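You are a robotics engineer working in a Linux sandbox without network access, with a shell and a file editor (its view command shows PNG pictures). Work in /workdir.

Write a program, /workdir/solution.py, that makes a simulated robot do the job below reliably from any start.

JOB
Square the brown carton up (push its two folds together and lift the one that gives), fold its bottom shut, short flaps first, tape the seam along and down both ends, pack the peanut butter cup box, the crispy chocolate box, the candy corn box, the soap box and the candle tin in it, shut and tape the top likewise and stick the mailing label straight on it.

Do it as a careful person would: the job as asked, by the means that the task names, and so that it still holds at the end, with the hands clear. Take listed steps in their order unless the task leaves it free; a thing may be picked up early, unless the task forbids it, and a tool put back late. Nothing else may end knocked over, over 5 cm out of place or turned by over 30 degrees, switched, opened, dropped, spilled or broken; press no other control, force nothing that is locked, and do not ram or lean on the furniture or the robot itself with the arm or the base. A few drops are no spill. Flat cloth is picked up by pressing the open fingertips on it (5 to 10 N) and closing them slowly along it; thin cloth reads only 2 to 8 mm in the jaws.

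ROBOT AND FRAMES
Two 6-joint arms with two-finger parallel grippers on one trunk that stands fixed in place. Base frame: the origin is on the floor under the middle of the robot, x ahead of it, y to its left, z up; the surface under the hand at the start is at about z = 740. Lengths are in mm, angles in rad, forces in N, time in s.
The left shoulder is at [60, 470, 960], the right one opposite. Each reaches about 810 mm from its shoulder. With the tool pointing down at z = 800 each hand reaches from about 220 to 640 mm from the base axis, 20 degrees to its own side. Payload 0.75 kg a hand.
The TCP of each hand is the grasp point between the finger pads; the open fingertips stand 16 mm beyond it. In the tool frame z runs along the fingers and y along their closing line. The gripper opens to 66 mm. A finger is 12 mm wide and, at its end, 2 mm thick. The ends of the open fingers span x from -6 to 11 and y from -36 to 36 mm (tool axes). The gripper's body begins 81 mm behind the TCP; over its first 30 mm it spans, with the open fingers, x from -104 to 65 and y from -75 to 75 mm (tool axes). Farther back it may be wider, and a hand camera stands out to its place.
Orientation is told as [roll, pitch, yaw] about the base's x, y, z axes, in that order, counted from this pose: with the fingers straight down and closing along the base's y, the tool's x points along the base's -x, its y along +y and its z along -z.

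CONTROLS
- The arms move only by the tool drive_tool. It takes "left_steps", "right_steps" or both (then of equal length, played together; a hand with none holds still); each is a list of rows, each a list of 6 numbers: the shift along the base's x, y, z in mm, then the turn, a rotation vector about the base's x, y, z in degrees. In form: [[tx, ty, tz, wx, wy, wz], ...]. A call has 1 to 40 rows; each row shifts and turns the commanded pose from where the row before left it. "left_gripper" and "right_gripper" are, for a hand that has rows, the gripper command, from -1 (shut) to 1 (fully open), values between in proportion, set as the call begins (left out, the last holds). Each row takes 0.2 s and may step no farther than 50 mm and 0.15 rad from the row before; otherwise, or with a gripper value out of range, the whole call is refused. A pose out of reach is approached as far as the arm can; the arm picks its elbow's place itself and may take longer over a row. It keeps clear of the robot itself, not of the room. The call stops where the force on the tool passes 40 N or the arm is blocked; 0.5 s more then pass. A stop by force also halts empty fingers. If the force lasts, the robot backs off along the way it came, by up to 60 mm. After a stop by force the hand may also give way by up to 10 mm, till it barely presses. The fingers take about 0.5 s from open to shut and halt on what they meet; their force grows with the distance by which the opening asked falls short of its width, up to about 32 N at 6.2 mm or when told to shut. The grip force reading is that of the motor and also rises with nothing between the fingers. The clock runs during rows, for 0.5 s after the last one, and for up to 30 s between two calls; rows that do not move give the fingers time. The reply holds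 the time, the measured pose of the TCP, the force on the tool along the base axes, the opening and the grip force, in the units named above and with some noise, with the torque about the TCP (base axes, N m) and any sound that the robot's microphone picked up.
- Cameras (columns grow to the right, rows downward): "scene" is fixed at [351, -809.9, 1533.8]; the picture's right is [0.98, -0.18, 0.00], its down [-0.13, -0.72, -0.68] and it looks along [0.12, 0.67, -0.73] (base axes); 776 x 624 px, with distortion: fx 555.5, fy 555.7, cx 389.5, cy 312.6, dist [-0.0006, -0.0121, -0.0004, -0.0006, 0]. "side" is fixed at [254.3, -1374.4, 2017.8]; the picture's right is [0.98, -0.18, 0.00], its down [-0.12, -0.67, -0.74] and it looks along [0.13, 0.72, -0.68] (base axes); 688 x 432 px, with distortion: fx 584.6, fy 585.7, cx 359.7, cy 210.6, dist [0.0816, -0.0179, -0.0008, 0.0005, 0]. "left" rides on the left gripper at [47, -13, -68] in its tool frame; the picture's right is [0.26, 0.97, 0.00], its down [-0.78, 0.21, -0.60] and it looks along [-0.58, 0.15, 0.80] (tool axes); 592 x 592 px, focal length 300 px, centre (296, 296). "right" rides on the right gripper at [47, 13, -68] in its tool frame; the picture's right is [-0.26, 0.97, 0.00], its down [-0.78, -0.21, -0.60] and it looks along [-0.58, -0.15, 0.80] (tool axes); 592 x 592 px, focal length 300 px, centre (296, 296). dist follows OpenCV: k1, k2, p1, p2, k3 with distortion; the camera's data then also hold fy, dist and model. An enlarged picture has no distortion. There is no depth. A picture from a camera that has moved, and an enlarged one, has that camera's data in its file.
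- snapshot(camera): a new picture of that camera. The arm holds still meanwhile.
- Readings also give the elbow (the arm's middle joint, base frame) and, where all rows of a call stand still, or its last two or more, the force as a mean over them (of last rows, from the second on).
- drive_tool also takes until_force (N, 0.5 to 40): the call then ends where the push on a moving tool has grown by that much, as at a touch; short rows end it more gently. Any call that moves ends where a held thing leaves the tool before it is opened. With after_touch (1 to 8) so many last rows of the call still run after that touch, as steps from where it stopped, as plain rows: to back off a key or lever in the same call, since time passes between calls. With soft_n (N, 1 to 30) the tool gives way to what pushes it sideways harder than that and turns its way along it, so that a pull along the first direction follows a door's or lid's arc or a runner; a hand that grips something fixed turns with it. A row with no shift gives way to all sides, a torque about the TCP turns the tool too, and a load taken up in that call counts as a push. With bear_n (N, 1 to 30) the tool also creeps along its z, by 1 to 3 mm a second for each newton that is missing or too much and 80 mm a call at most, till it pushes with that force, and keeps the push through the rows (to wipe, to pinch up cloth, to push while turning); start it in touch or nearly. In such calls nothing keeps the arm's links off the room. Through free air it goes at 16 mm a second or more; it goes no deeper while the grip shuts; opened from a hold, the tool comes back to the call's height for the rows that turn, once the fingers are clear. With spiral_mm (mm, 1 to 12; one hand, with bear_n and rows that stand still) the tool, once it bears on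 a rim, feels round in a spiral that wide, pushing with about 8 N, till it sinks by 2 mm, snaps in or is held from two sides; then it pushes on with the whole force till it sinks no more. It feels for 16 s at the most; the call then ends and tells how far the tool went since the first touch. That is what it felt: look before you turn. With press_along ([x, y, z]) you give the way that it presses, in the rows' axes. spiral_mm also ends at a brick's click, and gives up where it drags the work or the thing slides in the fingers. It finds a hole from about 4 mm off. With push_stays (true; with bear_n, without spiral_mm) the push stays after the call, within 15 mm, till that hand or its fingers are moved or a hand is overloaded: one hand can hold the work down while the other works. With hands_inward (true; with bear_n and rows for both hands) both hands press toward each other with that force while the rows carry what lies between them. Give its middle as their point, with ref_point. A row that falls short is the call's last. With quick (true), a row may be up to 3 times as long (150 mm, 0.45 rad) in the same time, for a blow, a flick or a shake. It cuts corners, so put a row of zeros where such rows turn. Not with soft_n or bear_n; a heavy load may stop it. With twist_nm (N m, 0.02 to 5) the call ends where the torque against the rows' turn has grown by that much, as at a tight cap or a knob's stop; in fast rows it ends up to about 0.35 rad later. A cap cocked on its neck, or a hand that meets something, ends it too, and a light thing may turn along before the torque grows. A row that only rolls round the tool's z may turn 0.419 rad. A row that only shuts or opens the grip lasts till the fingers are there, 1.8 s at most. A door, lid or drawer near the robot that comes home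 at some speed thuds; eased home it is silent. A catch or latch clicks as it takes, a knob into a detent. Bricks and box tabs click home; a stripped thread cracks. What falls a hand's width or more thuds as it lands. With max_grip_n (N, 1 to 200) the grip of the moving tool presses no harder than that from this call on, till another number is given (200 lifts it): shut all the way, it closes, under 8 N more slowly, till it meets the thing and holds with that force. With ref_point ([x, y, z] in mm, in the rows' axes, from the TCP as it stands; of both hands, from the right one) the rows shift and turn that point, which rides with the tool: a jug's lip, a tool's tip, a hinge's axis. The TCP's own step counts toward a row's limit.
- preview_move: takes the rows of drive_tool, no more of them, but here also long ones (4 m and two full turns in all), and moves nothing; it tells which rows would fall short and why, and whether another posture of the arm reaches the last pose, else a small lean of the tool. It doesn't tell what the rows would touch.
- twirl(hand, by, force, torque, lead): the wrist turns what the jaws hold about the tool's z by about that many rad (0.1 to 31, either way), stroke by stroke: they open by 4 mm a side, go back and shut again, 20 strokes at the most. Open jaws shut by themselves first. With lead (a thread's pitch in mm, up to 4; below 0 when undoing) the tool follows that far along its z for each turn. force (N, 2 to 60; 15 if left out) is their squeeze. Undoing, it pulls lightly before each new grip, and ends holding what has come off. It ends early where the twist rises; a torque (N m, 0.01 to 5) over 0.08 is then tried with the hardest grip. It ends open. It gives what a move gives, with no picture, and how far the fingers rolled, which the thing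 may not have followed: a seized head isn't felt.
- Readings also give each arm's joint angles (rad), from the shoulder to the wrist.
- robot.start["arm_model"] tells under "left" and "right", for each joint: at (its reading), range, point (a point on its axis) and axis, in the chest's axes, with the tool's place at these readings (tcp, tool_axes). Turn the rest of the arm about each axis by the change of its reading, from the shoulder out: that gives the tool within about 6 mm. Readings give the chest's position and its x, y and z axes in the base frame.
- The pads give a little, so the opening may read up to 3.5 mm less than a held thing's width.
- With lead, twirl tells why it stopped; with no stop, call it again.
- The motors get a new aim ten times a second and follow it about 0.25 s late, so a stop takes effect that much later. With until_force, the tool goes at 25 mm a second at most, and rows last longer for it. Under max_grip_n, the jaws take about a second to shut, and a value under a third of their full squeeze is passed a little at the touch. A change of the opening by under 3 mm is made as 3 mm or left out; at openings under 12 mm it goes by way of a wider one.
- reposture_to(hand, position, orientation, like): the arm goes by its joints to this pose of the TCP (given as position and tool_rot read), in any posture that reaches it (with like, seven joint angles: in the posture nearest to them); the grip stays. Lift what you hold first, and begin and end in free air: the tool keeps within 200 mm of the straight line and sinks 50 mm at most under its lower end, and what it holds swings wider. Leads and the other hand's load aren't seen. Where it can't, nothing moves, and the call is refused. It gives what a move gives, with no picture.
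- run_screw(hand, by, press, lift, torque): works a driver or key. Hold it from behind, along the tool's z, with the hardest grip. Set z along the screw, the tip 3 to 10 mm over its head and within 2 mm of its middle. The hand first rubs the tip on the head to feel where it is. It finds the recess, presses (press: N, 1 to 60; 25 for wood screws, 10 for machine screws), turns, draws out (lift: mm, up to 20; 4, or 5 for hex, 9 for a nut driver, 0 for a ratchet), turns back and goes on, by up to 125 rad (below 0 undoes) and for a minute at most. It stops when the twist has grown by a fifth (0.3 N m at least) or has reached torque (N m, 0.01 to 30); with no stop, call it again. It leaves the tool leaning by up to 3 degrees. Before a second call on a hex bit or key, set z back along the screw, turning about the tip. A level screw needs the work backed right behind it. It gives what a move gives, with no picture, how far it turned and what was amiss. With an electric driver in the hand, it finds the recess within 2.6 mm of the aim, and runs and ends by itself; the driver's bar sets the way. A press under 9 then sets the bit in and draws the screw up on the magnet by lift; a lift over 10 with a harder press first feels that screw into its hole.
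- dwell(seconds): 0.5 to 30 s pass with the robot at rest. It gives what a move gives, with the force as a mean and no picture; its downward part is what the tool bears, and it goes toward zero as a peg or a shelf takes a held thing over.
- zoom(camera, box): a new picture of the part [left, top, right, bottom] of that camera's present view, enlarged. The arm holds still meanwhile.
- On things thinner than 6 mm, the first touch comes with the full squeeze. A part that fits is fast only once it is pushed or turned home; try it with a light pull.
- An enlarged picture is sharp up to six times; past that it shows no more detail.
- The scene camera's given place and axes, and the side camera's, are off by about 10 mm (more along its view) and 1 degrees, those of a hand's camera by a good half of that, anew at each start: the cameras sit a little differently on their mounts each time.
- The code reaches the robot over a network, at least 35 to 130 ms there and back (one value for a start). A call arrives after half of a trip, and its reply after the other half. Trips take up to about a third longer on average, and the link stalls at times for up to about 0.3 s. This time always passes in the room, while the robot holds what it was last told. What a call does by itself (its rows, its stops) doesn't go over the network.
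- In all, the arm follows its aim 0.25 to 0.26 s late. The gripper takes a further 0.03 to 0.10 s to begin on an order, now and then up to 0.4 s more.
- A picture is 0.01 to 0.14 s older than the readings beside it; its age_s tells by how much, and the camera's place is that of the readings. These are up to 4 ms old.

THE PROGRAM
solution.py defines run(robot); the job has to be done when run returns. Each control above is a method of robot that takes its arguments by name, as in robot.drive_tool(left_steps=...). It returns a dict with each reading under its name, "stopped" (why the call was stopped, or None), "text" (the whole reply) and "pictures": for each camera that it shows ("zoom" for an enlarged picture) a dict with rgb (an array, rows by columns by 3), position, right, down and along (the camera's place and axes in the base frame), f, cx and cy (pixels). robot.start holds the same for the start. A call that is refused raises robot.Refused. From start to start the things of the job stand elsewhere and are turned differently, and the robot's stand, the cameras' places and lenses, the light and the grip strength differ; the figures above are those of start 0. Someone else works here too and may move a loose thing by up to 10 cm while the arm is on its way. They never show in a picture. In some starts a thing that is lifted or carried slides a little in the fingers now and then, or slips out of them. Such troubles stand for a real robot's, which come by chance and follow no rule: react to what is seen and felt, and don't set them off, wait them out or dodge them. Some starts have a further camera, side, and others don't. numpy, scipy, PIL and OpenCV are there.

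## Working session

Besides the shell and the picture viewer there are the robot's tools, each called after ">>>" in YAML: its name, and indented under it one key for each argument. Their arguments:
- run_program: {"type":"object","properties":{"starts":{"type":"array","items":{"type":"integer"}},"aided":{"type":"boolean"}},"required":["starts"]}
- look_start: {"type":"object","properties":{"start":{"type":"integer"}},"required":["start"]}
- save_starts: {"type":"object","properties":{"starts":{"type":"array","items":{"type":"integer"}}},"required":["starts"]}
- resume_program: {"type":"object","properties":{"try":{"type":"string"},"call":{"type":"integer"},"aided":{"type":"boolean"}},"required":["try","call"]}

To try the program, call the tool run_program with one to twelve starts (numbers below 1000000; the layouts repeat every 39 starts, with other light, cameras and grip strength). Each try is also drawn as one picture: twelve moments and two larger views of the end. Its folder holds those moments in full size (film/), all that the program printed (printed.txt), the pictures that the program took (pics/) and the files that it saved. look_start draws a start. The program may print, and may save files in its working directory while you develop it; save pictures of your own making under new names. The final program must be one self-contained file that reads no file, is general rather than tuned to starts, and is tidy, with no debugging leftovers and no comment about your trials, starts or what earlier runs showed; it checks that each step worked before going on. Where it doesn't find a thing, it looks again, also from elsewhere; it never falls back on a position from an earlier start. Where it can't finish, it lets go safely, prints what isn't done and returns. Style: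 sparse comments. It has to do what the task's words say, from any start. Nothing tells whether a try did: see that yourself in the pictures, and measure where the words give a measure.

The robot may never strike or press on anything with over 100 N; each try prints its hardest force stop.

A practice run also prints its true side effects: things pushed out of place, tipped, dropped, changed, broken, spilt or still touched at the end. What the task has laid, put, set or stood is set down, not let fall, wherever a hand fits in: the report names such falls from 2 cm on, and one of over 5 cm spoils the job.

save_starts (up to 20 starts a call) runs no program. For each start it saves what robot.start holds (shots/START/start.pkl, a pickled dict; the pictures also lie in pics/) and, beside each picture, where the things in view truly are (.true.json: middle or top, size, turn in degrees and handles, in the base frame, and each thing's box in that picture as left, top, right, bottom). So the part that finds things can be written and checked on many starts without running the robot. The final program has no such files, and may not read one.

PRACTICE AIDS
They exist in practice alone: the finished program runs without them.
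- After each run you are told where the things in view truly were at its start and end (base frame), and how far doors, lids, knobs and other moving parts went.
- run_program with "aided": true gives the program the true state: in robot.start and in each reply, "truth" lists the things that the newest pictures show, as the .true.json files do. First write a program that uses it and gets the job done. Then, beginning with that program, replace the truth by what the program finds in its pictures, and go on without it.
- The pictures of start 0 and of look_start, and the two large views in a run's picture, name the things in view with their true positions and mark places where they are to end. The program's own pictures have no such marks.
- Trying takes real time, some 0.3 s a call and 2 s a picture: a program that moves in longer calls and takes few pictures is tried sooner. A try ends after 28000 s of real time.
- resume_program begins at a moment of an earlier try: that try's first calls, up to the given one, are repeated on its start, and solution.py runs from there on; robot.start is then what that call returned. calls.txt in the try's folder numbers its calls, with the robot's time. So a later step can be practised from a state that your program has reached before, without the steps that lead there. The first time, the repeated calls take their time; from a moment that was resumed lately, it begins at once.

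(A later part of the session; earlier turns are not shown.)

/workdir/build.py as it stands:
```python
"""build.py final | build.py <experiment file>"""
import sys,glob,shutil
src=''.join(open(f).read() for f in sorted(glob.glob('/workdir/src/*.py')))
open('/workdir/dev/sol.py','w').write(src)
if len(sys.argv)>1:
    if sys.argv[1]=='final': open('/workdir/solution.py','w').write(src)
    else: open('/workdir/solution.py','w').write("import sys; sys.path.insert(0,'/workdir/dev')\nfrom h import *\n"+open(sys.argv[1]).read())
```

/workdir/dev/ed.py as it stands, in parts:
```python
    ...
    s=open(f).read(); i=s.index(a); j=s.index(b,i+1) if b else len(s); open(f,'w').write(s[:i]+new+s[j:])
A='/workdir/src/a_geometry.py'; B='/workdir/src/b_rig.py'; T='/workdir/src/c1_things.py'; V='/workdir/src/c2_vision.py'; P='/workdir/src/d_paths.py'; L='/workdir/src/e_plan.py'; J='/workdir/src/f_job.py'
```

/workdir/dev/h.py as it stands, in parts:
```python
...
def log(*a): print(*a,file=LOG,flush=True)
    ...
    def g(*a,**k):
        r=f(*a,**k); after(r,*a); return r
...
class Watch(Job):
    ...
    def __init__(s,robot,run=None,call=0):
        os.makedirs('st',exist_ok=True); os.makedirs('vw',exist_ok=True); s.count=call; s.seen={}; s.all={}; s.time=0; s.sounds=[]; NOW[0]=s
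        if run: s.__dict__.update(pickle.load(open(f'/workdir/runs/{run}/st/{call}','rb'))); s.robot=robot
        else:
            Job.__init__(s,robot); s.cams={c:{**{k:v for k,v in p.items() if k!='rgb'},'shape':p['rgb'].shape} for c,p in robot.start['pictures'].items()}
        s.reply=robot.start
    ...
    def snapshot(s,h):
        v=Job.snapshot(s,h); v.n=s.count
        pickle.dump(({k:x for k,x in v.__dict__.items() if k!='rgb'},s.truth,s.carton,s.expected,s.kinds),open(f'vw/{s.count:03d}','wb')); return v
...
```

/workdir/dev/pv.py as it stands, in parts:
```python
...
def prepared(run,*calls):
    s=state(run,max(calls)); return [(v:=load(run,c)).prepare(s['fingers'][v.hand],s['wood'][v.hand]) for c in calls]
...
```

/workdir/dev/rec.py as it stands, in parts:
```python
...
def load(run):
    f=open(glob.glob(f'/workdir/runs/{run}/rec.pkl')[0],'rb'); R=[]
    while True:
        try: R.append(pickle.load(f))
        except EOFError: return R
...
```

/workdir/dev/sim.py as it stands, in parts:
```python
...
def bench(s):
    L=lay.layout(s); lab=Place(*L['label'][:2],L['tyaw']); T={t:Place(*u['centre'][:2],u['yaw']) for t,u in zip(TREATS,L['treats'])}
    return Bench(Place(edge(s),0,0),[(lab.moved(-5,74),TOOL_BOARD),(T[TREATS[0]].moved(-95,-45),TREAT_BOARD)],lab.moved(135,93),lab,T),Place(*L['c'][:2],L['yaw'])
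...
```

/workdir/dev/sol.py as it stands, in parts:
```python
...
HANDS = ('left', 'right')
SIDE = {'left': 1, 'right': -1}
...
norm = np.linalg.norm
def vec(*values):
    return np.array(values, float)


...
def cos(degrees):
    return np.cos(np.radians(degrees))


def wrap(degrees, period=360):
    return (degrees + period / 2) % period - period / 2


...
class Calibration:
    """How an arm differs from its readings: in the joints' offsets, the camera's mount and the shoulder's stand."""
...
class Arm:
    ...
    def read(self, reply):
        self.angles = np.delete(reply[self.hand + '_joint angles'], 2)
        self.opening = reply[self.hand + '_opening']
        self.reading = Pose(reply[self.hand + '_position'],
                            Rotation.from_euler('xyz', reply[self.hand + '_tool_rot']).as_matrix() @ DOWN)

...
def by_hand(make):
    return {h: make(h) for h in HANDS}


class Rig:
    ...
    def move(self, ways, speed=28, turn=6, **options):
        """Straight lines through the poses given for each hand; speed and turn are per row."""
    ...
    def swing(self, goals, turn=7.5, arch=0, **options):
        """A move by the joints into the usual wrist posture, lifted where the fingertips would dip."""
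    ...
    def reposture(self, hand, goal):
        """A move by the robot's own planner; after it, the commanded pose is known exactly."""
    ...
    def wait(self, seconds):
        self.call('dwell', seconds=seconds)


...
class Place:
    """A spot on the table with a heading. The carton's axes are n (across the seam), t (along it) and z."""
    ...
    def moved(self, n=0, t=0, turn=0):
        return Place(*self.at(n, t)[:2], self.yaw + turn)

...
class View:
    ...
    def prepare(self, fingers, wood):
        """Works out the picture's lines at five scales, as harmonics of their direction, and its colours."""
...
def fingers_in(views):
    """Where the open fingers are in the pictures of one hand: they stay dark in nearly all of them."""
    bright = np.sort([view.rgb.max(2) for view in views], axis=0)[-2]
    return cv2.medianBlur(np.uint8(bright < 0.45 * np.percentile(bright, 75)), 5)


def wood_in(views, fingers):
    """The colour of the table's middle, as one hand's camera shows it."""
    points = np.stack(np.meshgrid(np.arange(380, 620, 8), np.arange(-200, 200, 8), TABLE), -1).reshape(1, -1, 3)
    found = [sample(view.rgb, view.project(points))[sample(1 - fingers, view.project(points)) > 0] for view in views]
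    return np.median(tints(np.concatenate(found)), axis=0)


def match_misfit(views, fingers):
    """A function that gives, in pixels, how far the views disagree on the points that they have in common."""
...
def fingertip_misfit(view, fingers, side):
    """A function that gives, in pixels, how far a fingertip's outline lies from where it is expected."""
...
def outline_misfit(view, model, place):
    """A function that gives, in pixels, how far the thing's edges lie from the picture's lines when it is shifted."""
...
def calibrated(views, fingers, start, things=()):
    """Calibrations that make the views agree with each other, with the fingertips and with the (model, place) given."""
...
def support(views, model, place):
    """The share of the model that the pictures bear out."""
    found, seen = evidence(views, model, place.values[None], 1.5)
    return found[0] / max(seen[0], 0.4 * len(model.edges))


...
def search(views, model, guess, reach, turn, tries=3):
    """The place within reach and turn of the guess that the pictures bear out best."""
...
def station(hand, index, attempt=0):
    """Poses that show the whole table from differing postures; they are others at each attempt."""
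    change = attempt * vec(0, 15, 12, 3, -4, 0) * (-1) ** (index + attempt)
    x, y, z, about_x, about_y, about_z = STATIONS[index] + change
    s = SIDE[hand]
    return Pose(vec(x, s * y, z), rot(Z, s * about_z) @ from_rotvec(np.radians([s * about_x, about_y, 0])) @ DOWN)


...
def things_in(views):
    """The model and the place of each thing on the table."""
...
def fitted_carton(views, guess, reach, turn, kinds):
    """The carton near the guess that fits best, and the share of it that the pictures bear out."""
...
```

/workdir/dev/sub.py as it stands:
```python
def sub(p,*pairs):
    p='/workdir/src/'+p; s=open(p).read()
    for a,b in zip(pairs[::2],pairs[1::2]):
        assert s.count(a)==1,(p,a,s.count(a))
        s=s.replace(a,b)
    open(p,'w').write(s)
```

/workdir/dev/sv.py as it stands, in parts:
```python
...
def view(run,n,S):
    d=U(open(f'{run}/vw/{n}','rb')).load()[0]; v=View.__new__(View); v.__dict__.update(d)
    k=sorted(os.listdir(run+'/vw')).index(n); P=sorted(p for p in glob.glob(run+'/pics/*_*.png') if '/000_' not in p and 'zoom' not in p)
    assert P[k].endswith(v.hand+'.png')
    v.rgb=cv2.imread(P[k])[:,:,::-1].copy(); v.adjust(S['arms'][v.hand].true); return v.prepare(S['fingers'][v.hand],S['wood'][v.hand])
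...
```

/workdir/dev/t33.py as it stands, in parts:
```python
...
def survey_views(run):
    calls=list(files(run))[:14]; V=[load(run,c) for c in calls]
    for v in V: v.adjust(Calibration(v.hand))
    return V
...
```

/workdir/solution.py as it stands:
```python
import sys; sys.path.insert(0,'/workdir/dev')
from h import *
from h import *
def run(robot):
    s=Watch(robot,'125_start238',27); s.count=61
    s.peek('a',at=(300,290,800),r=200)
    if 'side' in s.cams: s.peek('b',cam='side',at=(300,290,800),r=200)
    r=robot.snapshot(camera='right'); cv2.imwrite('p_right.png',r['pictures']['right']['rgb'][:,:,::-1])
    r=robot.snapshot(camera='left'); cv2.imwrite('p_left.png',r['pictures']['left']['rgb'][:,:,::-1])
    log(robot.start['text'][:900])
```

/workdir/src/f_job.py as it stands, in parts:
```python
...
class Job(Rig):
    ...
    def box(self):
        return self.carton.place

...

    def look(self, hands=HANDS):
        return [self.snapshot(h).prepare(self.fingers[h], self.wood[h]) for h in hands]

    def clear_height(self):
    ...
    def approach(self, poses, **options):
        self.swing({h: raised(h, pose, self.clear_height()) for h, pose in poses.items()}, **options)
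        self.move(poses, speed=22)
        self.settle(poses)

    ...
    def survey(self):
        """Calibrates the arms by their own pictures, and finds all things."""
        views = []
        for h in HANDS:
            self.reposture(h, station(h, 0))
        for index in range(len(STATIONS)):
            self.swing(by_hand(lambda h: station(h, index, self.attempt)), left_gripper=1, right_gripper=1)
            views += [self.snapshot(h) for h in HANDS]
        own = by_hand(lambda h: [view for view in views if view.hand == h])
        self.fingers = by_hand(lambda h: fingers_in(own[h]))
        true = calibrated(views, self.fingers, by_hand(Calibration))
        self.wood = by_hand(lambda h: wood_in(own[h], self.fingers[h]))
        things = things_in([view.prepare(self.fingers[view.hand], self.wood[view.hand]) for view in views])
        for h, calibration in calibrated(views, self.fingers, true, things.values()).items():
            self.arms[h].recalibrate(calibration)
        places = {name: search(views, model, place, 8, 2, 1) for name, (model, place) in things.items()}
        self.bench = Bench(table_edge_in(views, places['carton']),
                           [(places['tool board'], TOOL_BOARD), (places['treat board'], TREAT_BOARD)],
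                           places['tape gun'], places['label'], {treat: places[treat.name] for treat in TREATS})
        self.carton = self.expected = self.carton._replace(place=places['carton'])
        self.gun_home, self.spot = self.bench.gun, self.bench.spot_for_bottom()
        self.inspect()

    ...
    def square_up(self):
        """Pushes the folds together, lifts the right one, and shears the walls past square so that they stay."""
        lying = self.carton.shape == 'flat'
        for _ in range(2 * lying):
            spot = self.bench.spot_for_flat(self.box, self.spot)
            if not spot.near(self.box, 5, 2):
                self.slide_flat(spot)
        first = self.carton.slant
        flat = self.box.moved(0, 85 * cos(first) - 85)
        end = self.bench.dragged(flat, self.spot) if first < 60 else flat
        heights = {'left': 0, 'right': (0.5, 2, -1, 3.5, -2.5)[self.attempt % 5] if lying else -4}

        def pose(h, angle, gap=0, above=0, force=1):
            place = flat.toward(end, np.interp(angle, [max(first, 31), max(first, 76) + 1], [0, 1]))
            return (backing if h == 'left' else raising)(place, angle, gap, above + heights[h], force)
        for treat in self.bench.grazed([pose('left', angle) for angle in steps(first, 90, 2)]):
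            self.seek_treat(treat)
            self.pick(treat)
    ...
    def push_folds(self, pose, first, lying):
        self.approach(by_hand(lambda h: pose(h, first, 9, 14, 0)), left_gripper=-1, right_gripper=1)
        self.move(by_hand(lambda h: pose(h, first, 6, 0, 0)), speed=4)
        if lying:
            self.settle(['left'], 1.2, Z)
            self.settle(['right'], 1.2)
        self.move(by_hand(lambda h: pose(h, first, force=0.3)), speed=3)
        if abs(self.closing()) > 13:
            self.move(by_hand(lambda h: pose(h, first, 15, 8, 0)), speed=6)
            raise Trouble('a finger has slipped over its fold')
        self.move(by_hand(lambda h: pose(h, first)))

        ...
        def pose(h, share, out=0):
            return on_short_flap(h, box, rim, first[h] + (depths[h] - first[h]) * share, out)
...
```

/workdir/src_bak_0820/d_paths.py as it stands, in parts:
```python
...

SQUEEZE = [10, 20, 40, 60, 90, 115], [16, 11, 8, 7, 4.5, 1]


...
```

```bash
cd /workdir && cat dev/truth.py | head -50; cat dev/lay.py | head -30; python3 -c "
import json
for t in json.load(open('/workdir/shots/236/pics/000_scene.true.json'))[:4]: print(t)" | cut -c1-400
```

```text
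"""true state from truth lists"""
from sol import *
def names(truth): return {t['name']:t for t in truth or ()}
C='brown carton'
def walls(T):
    W={k:vec(*T[n]['centre']) for k,n in(('front',C),('back',C+' back wall'),('left',C+' left wall'),('right',C+' right wall')) if n in T}
    return W
def true_box(T,shape,guess):
    """place, angles; None if the truth is not complete"""
    W=walls(T)
    if shape=='flat':
        if C not in T: return None
        return Place(*T[C]['centre'][:2],T[C]['yaw']+90).moved(0,-85),{}
    if not('left' in W and 'right' in W): return None
    c=(W['left']+W['right'])/2; t=W['left']-W['right']; yaw=guess.yaw+wrap(bearing(t)-90-guess.yaw,180)
    box=Place(c[0],c[1],yaw); A={}
    if shape in RIM:
        end='bottom' if shape=='bottom up' else 'top'
        for side,kind in(('left','short'),('right','short'),('front','long'),('back','long')):
            f=T.get(f'{C} {side} {end} flap')
            if f is None: return None
            p=box.local(vec(*f['pivot'])); A[kind,'left' if p[1 if kind=='short' else 0]>0 else 'right']=f['now']
    else:
        if C+' left wall' in T: A['wall','left']=T[C+' left wall']['now']
    return box,A
def true_gun(T):
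    g=T.get('black tape gun')
    return g and Place(*g['centre'][:2],g['yaw']).moved(141,-50)
def true_label(T):
    g=T.get('mailing label')
    return g and Place(*g['centre'][:2],g['yaw']+90)
def true_treat(T,t):
    g=T.get(t.name)
    return g and Place(*g['centre'][:2],g['yaw'])
import sys; sys.path.insert(0,'/workdir/dev')
import json,numpy as np,cv2
from kin import *
def things(s):
    th={}
    for c in ['scene','left','right','side']:
        try: d=json.load(open(f'/workdir/shots/{s}/pics/000_{c}.true.json'))
        except: continue
        for t in d['things']: th[t['name']]=t
    return th
def rect(c,w,h,yaw):
    R=Rz(np.radians(yaw))[:2,:2]; return np.array([c[:2]+R@vec(a*w/2,b*h/2) for a,b in((1,1),(-1,1),(-1,-1),(1,-1))])
def layout(s):
    th=things(s);L={}
    c=th['brown carton'];L['yaw']=c['yaw']+90;R=Rz(np.radians(L['yaw']));L['c']=vec(*c['centre'])+R@vec(0,-85,0)
    l=th['mailing label'];L['tyaw']=l['yaw']+90;Rt=Rz(np.radians(L['tyaw']));L['label']=vec(*l['centre'])
    L['roller']=L['label']+Rt@vec(135,93,-46)
    L['treats']=[th[n] for n in('peanut butter cup box','crispy chocolate box','candy corn box','soap box','candle tin')]
    t=th['candle tin'];L['byaw']=t['yaw'];L['board']=vec(*t['centre'])+Rz(np.radians(t['yaw']))@vec(-9.5,128,0)
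    return L
if __name__=='__main__':
    ims=[]
    for s in range(39):
        L=layout(s);im=np.full((150,270,3),255,np.uint8);P=lambda p:np.array([(680-np.asarray(p)[...,1])/5,(860-np.asarray(p)[...,0])/5]).T.astype(np.int32)
        Rt=Rz(np.radians(L['tyaw']))
        cv2.fillPoly(im,[P(rect(L['label']+Rt@vec(-5,74,0),330,280,L['tyaw']))],(200,200,200))
        cv2.fillPoly(im,[P(rect(L['board'],200,320,L['byaw']))],(200,230,230))
        cv2.polylines(im,[P(rect(L['c'],274,410,L['yaw']))],1,(0,80,160))
        cv2.polylines(im,[P(rect(L['c'],101,410,L['yaw']))],1,(0,80,160))
        roll=L['roller']+Rt@vec(-109,58,0)Traceback (most recent call last):
  File "<string>", line 3, in <module>
    for t in json.load(open('/workdir/shots/236/pics/000_scene.true.json'))[:4]: print(t)
             ~~~~~~~~~~~~~~~~~~~~~~~~~~~~~~~~~~~~~~~~~~~~~~~~~~~~~~~~~~~~~~^^^^
KeyError: slice(None, 4, None)
```

```bash
cd /workdir && cat > dev/t36.py <<'E'
"""reference calibration with the true places"""
import sys,time; sys.path.insert(0,'/workdir/dev')
from t33 import *
from sim import bench
def first_stage(run):
    V=survey_views(run)
    own=by_hand(lambda h:[v for v in V if v.hand==h]); fingers=by_hand(lambda h:fingers_in(own[h]))
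    true=calibrated(V,fingers,by_hand(Calibration)); wood=by_hand(lambda h:wood_in(own[h],fingers[h]))
    things=things_in([v.prepare(fingers[v.hand],wood[v.hand]) for v in V])
    return V,own,fingers,true,things
def reference(run,V,own,fingers,true,things):
    B,flat=bench(int(run.split('start')[1])%39)
    T={t.name:p for t,p in B.treats.items()}; T.update(carton=flat,label=B.label)
    for n in T:
        p=things[n][1]; T[n]=Place(*T[n].c[:2],p.yaw+wrap(T[n].yaw-p.yaw,180)*(n!='candle tin'))
    mm=match_misfit(V,fingers); tips=[fingertip_misfit(own[h][0],fingers[h],s) for h in HANDS for s in(1,-1)]
    x=np.r_[true['left'].errors,true['right'].errors]
    def adjust(x):
        tr={h:Calibration(h,e) for h,e in zip(HANDS,np.split(x,2))}
        for v in V: v.adjust(tr[v.hand])
        return tr
    for it,scale in enumerate((4,3,2,1.5,1,.7,.5,.5)):
        adjust(x); O=[]
        for n in T:
            m=things[n][0]
            for h in HANDS:
                if n!='carton' and h!=('left' if T[n].c[1]>0 else 'right'): continue
                p=search(own[h],m,T[n] if it else things[n][1],16,3,1) if it<3 else T[n]
                O+=[(outline_misfit(v,m,p),T[n].values-p.values) for v in own[h]]
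        def misfit(x): adjust(x); return np.concatenate([mm()]+[o(s) for o,s in O])
        w=.5/scale/(1+(misfit(x)/scale)**2)
        x=least_squares(lambda x:np.r_[misfit(x)*w,x,np.ravel([t() for t in tips])],x,max_nfev=6).x
    tr=adjust(x)
    print('ref matches',(abs(mm())<1).sum(),(abs(mm())<.5).sum())
    for h in HANDS: print('  ',h,tr[h].errors,[fingertip_misfit(own[h][0],fingers[h],s)() for s in(1,-1)])
    print('   ',' '.join(f'{n[:5]} {support([v for v in V if n=="carton" or v.hand==("left" if T[n].c[1]>0 else "right")],things[n][0],T[n]):.2f}' for n in T))
    return tr
if __name__=='__main__':
    run=sys.argv[1]; a=first_stage(run); tr=reference(run,*a)
    for calls in ((26,27),(241,242),(397,398),(697,698)):
        W=prepared(run,*calls)
        for v in W: v.adjust(tr[v.hand])
        c,s=fitted_carton(W,W[0].expected,50,16,W[0].kinds); print(calls,c.place.values,round(s,2))
E
time ./py dev/t36.py 125_start236
```

```text
ref matches 830 602
   left [-0.6 -0.2  0.4  0.9  2.  -0.5  2.5 -0.1 -1.7  0.3 -0.1  0.5  1.4  0.8  0.3  0.2 -0.6  0.2] [array([ 0.7,  1.1,  0.1, -0.9]), array([-1. , -0.1,  1.2,  1.3])]
   right [-1.  -0.8 -1.7  1.5 -0.3  1.5  0.1  0.5  1.   0.1 -0.1  0.2 -1.3 -0.5 -0.5  0.5  0.6 -0.3] [array([-1. ,  0. ,  0.1,  0.4]), array([-0. ,  0.2, -0.4, -0.3])]
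    peanu 0.44 crisp 0.32 candy 0.59 soap  0.60 candl 0.52 carto 0.40 label 0.55
(26, 27) [426.2 -84.6 -11.9] 0.35
(241, 242) [379.2  -3.4   0.5] 0.34
(397, 398) [362.7   6.8   1.5] 0.39
(697, 698) [400.4 -26.4  55.6] 0.32
real	0m21.897s
user	0m27.143s
sys	0m0.752s
```

```bash
cd /workdir && cat > dev/t37.py <<'E'
import sys,glob,json,re,os
import numpy as np
rows=[]
for d in sorted(glob.glob('/workdir/runs/1[12]*_start*')):
    if not os.path.exists(d+'/log.txt') or not os.path.exists(d+'/vw/026'): continue
    L=open(d+'/log.txt').read()
    s=[float(x) for x in re.findall(r'\] (?:bott|upri|tube).* s(0\.\d\d)',L)]
    if len(s)<6: continue
    A={h:[json.load(open(f))['age_s'] for f in sorted(glob.glob(d+f'/pics/*_{h}.json'))[1:12]] for h in('left','right')}
    c=[l.split() for l in open(d+'/calls.txt')][:30]
    dt=[float(b[1])-float(a[1]) for a,b in zip(c,c[1:]) if b[3]=='snapshot']
    rows.append((round(np.median(s),2),os.path.basename(d),round(np.mean(A['left']),3),round(np.mean(A['right']),3),round(np.mean(dt),2)))
for r in sorted(rows)[:14]+sorted(rows)[-8:]: print(*r)
R=np.array([[r[0],*r[2:]] for r in rows]); print(len(R),np.corrcoef(R.T)[0].round(2))
E
python3 dev/t37.py
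```

```text
0.32 125_start238 0.091 0.086 0.07
0.34 110_start120 0.125 0.129 0.14
0.34 125_start236 0.096 0.099 0.08
0.35 111_start134 0.125 0.117 0.14
0.35 125_start237 0.09 0.087 0.09
0.36 111_start132 0.035 0.039 0.16
0.36 116_start48 0.034 0.038 0.09
0.36 125_start206 0.122 0.125 0.11
0.37 116_start158 0.122 0.126 0.07
0.38 111_start118 0.044 0.034 0.13
0.38 111_start128 0.035 0.035 0.08
0.38 111_start130 0.035 0.03 0.13
0.38 111_start131 0.031 0.028 0.12
0.38 125_start204 0.03 0.031 0.11
0.43 116_start58 0.032 0.029 0.11
0.43 123_start190 0.032 0.033 0.08
0.44 113_start135 0.034 0.031 0.1
0.44 113_start145 0.032 0.027 0.08
0.44 123_start193 0.035 0.04 0.1
0.45 110_start127 0.029 0.03 0.15
0.46 116_start164 0.034 0.037 0.06
0.47 111_start122 0.034 0.041 0.11
60 [ 1.   -0.51 -0.49  0.04]
```

```bash
cd /workdir && cat > exp/r5.py <<'E'
from h import *
def run(robot):
    s=Watch(robot)
    for h in HANDS: s.reposture(h,station(h,0))
    for index in range(1,7):
        s.swing(by_hand(lambda h: station(h,index)), left_gripper=1, right_gripper=1)
        t0=s.time; P=[]
        for k in range(5):
            r=robot.snapshot(camera='left'); p=r['pictures']['left']; P.append((r.get('time'),p))
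        last=P[-1][1]; g=lambda p:np.float32(cv2.cvtColor(p['rgb'],cv2.COLOR_RGB2GRAY))[:230]
        o=''
        for t,p in P[:-1]:
            sh=cv2.phaseCorrelate(g(p),g(last))[0]
            o+=f" | {(t or 0)-t0:.2f} d{norm(vec(*p['position'])-last['position']):.1f} a{np.degrees(norm(vec(*p['along'])-last['along'])):.2f} px{np.hypot(*sh):.1f}"
        log(index,p.get('age_s'),o)
E
python3 build.py exp/r5.py
```

```text
(no output)
```

>>> run_program:
  starts: [236]

```text
start 236: the program ran to its end; ended at 21 s after 38 calls; force stops 0; side effects: none; picture: runs/128_start236/film.png
truly, at the start (base frame, mm): brown carton middle [442.0, 1.0, 742.0], turned -102.0 degrees; peanut butter cup box middle [337.0, 436.0, 760.0], turned 96.0 degrees; brown carton inside top [399.0, 10.0, 828.0], turned -102.0 degrees; crispy chocolate box middle [430.0, 445.0, 759.0], turned 98.0 degrees; candy corn box middle [350.0, 302.0, 761.0], turned 93.0 degrees; soap box middle [442.0, 316.0, 761.0], turned 96.0 degrees; candle tin middle [413.0, 219.0, 764.0], turned 6.0 degrees; mailing label middle [490.0, -537.0, 821.0], turned -79.0 degrees; brown carton back bottom flap middle [314.0, -145.0, 752.0], turned to 0.0 degrees (shut 90.0, open 0.0); brown carton front bottom flap middle [351.0, 21.0, 742.0], turned to 0.0 degrees (shut 90.0, open 0.0); brown carton back wall middle [406.0, -165.0, 752.0], turned to 178.0 degrees (shut 90.0, open 0.0); brown carton left bottom flap middle [362.0, 54.0, 749.0], turned to 0.0 degrees (shut 90.0, open 0.0); brown carton right bottom flap middle [311.0, -181.0, 745.0], turned to -0.0 degrees (shut 90.0, open 0.0); brown carton left wall middle [450.0, 35.0, 749.0], turned to 2.0 degrees (shut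 90.0, open 0.0); brown carton right wall middle [399.0, -200.0, 745.0], turned to 2.0 degrees (shut 90.0, open 0.0); brown carton back top flap middle [498.0, -185.0, 752.0], turned to 0.0 degrees (shut 90.0, open 0.0)
truly, at the end (base frame, mm): brown carton middle [442.0, 1.0, 742.0], turned -102.0 degrees; peanut butter cup box middle [337.0, 436.0, 760.0], turned 96.0 degrees; brown carton inside top [399.0, 10.0, 828.0], turned -102.0 degrees; crispy chocolate box middle [430.0, 445.0, 759.0], turned 98.0 degrees; candy corn box middle [350.0, 302.0, 761.0], turned 93.0 degrees; soap box middle [442.0, 316.0, 761.0], turned 96.0 degrees; candle tin middle [413.0, 219.0, 764.0], turned 6.0 degrees; mailing label middle [490.0, -537.0, 821.0], turned -79.0 degrees; brown carton back wall middle [406.0, -165.0, 752.0], turned to 178.0 degrees (shut 90.0, open 0.0); brown carton right wall middle [399.0, -200.0, 745.0], turned to 2.0 degrees (shut 90.0, open 0.0); brown carton back bottom flap middle [314.0, -145.0, 752.0], turned to 0.0 degrees (shut 90.0, open 0.0); brown carton back top flap middle [498.0, -185.0, 752.0], turned to 0.0 degrees (shut 90.0, open 0.0); brown carton left bottom flap middle [362.0, 54.0, 749.0], turned to 0.0 degrees (shut 90.0, open 0.0); brown carton right bottom flap middle [311.0, -181.0, 745.0], turned to -0.0 degrees (shut 90.0, open 0.0); brown carton left wall middle [450.0, 35.0, 749.0], turned to 2.0 degrees (shut 90.0, open 0.0); brown carton front bottom flap middle [351.0, 21.0, 742.0], turned to 0.0 degrees (shut 90.0, open 0.0)
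truly, parts that move: brown carton back bottom flap turns from 90 (shut) to 0 (open) degrees: 0 at the start, 0 to 0 on the way, 0 at the end; brown carton front bottom flap turns from 90 (shut) to 0 (open) degrees: 0 at the start, 0 to 0 on the way, 0 at the end; brown carton back wall turns from 90 (shut) to 0 (open) degrees: 178 at the start, 178 to 178 on the way, 178 at the end; brown carton left bottom flap turns from 90 (shut) to 0 (open) degrees: 0 at the start, 0 to 0 on the way, 0 at the end; brown carton right bottom flap turns from 90 (shut) to 0 (open) degrees: -0 at the start, -0 to -0 on the way, -0 at the end; brown carton left wall turns from 90 (shut) to 0 (open) degrees: 2 at the start, 2 to 2 on the way, 2 at the end; brown carton right wall turns from 90 (shut) to 0 (open) degrees: 2 at the start, 2 to 2 on the way, 2 at the end; brown carton back top flap turns from 90 (shut) to 0 (open) degrees: 0 at the start, 0 to 0 on the way, 0 at the end
```

```bash
cd /workdir && cat runs/127_start236/log.txt
```

```text
cat: runs/127_start236/log.txt: No such file or directory
```

```bash
cd /workdir && cat runs/128_start236/log.txt
```

```text
1 0.103  | -4.40 d0.1 a0.01 px0.7 | -4.40 d0.1 a0.01 px0.1 | -4.40 d0.1 a0.02 px0.1 | -4.40 d0.1 a0.01 px0.0
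2 0.096  | -7.20 d0.2 a0.14 px3.2 | -7.20 d0.2 a0.06 px1.5 | -7.20 d0.2 a0.03 px0.7 | -7.20 d0.0 a0.01 px0.3
3 0.114  | -10.50 d0.1 a0.03 px0.9 | -10.50 d0.1 a0.01 px0.3 | -10.50 d0.0 a0.00 px0.1 | -10.50 d0.0 a0.00 px0.0
4 0.11  | -13.20 d0.1 a0.04 px2.2 | -13.20 d0.0 a0.02 px0.8 | -13.20 d0.0 a0.01 px0.2 | -13.20 d0.0 a0.00 px0.1
5 0.094  | -16.80 d0.5 a0.07 px1.3 | -16.80 d0.2 a0.04 px1.0 | -16.80 d0.1 a0.02 px0.7 | -16.80 d0.1 a0.01 px0.3
6 0.099  | -21.10 d0.1 a0.02 px0.7 | -21.10 d0.0 a0.01 px0.5 | -21.10 d0.0 a0.01 px0.0 | -21.10 d0.0 a0.01 px0.0
```

```bash
cd /workdir && cat > dev/_e.py <<'E'
from sub import sub
sub('f_job.py',
'''    def look(self, hands=HANDS):
        return [self.snapshot(h).prepare(self.fingers[h], self.wood[h]) for h in hands]
''',
'''    def still_views(self, hands=HANDS):
        """A picture is older than its readings, so the arms first come to rest."""
        self.wait(0.5)
        return [self.snapshot(h) for h in hands]

    def look(self, hands=HANDS):
        return [view.prepare(self.fingers[view.hand], self.wood[view.hand]) for view in self.still_views(hands)]
''',
'''            views += [self.snapshot(h) for h in HANDS]
''',
'''            views += self.still_views()
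''',
'''        flat = self.box.moved(0, 85 * cos(first) - 85)
''',
'''        flat = self.box.moved(0, 85 * cos(first) - 85 + NUDGE)
''',
'''        self.approach(by_hand(lambda h: pose(h, first, 9, 14, 0)), left_gripper=-1, right_gripper=1)
        self.move(by_hand(lambda h: pose(h, first, 6, 0, 0)), speed=4)
''',
'''        """The left fingers would jam if they slid along the table, so the right hand brings the carton to them."""
        gaps = by_hand(lambda h: 6 - NUDGE * SIDE[h])
        self.approach(by_hand(lambda h: pose(h, first, gaps[h] + 3, 14, 0)), left_gripper=-1, right_gripper=1)
        self.move(by_hand(lambda h: pose(h, first, gaps[h], 0, 0)), speed=4)
''')
sub('d_paths.py',
'''SQUEEZE = [10, 20, 40, 60, 90, 115], [16, 11, 8, 7, 4.5, 1]
''',
'''SQUEEZE, NUDGE = ([10, 20, 40, 60, 90, 115], [16, 11, 8, 7, 4.5, 1]), 5
''')
E
./py dev/_e.py && cat > exp/t1.py <<'E'
def run(robot):
    Watch(robot).go(until='stand it')
E
python3 build.py exp/t1.py; cat dev/t25.py | head -30
```

```text
from sv import *
rows=[]
for run in sorted(glob.glob('/workdir/runs/1[01][01369]_*')):
    if int(run.split('/')[-1][:3])<109 or not os.path.exists(run+'/rec.pkl'): continue
    f=open(run+'/rec.pkl','rb'); R=[]
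    try:
        while len(R)<300: R.append(pickle.load(f))
    except EOFError: pass
    L=int(run.split('start')[1])%39
    for i,r in enumerate(R):
        if r['h']=='right' and 'lift_fold' in r['where'] and r['F'][:2]@r['F'][:2]>100 and r['goal'][2]>800:
            b=Place(*r['box']); e=(r['tip']-r['goal'])@b.R; l=R[i-1]; el=(l['tip']-l['goal'])@b.R; p=R[i-2]; ep=(p['tip']-p['goal'])@b.R
            rows.append((r['goal'][0],f"L{L:<2} R{r['goal'][0]:.0f},{r['goal'][1]:.0f} a{b.yaw:.0f} z{p['tip'][2]:.1f} e{e[0]:.0f},{e[1]:.0f},{e[2]:.0f} c{e[1]-el[1]-(ep[1]-((R[i-3]['tip']-R[i-3]['goal'])@b.R)[1]):.1f}"))
for x,s in sorted(rows): print(s)
```

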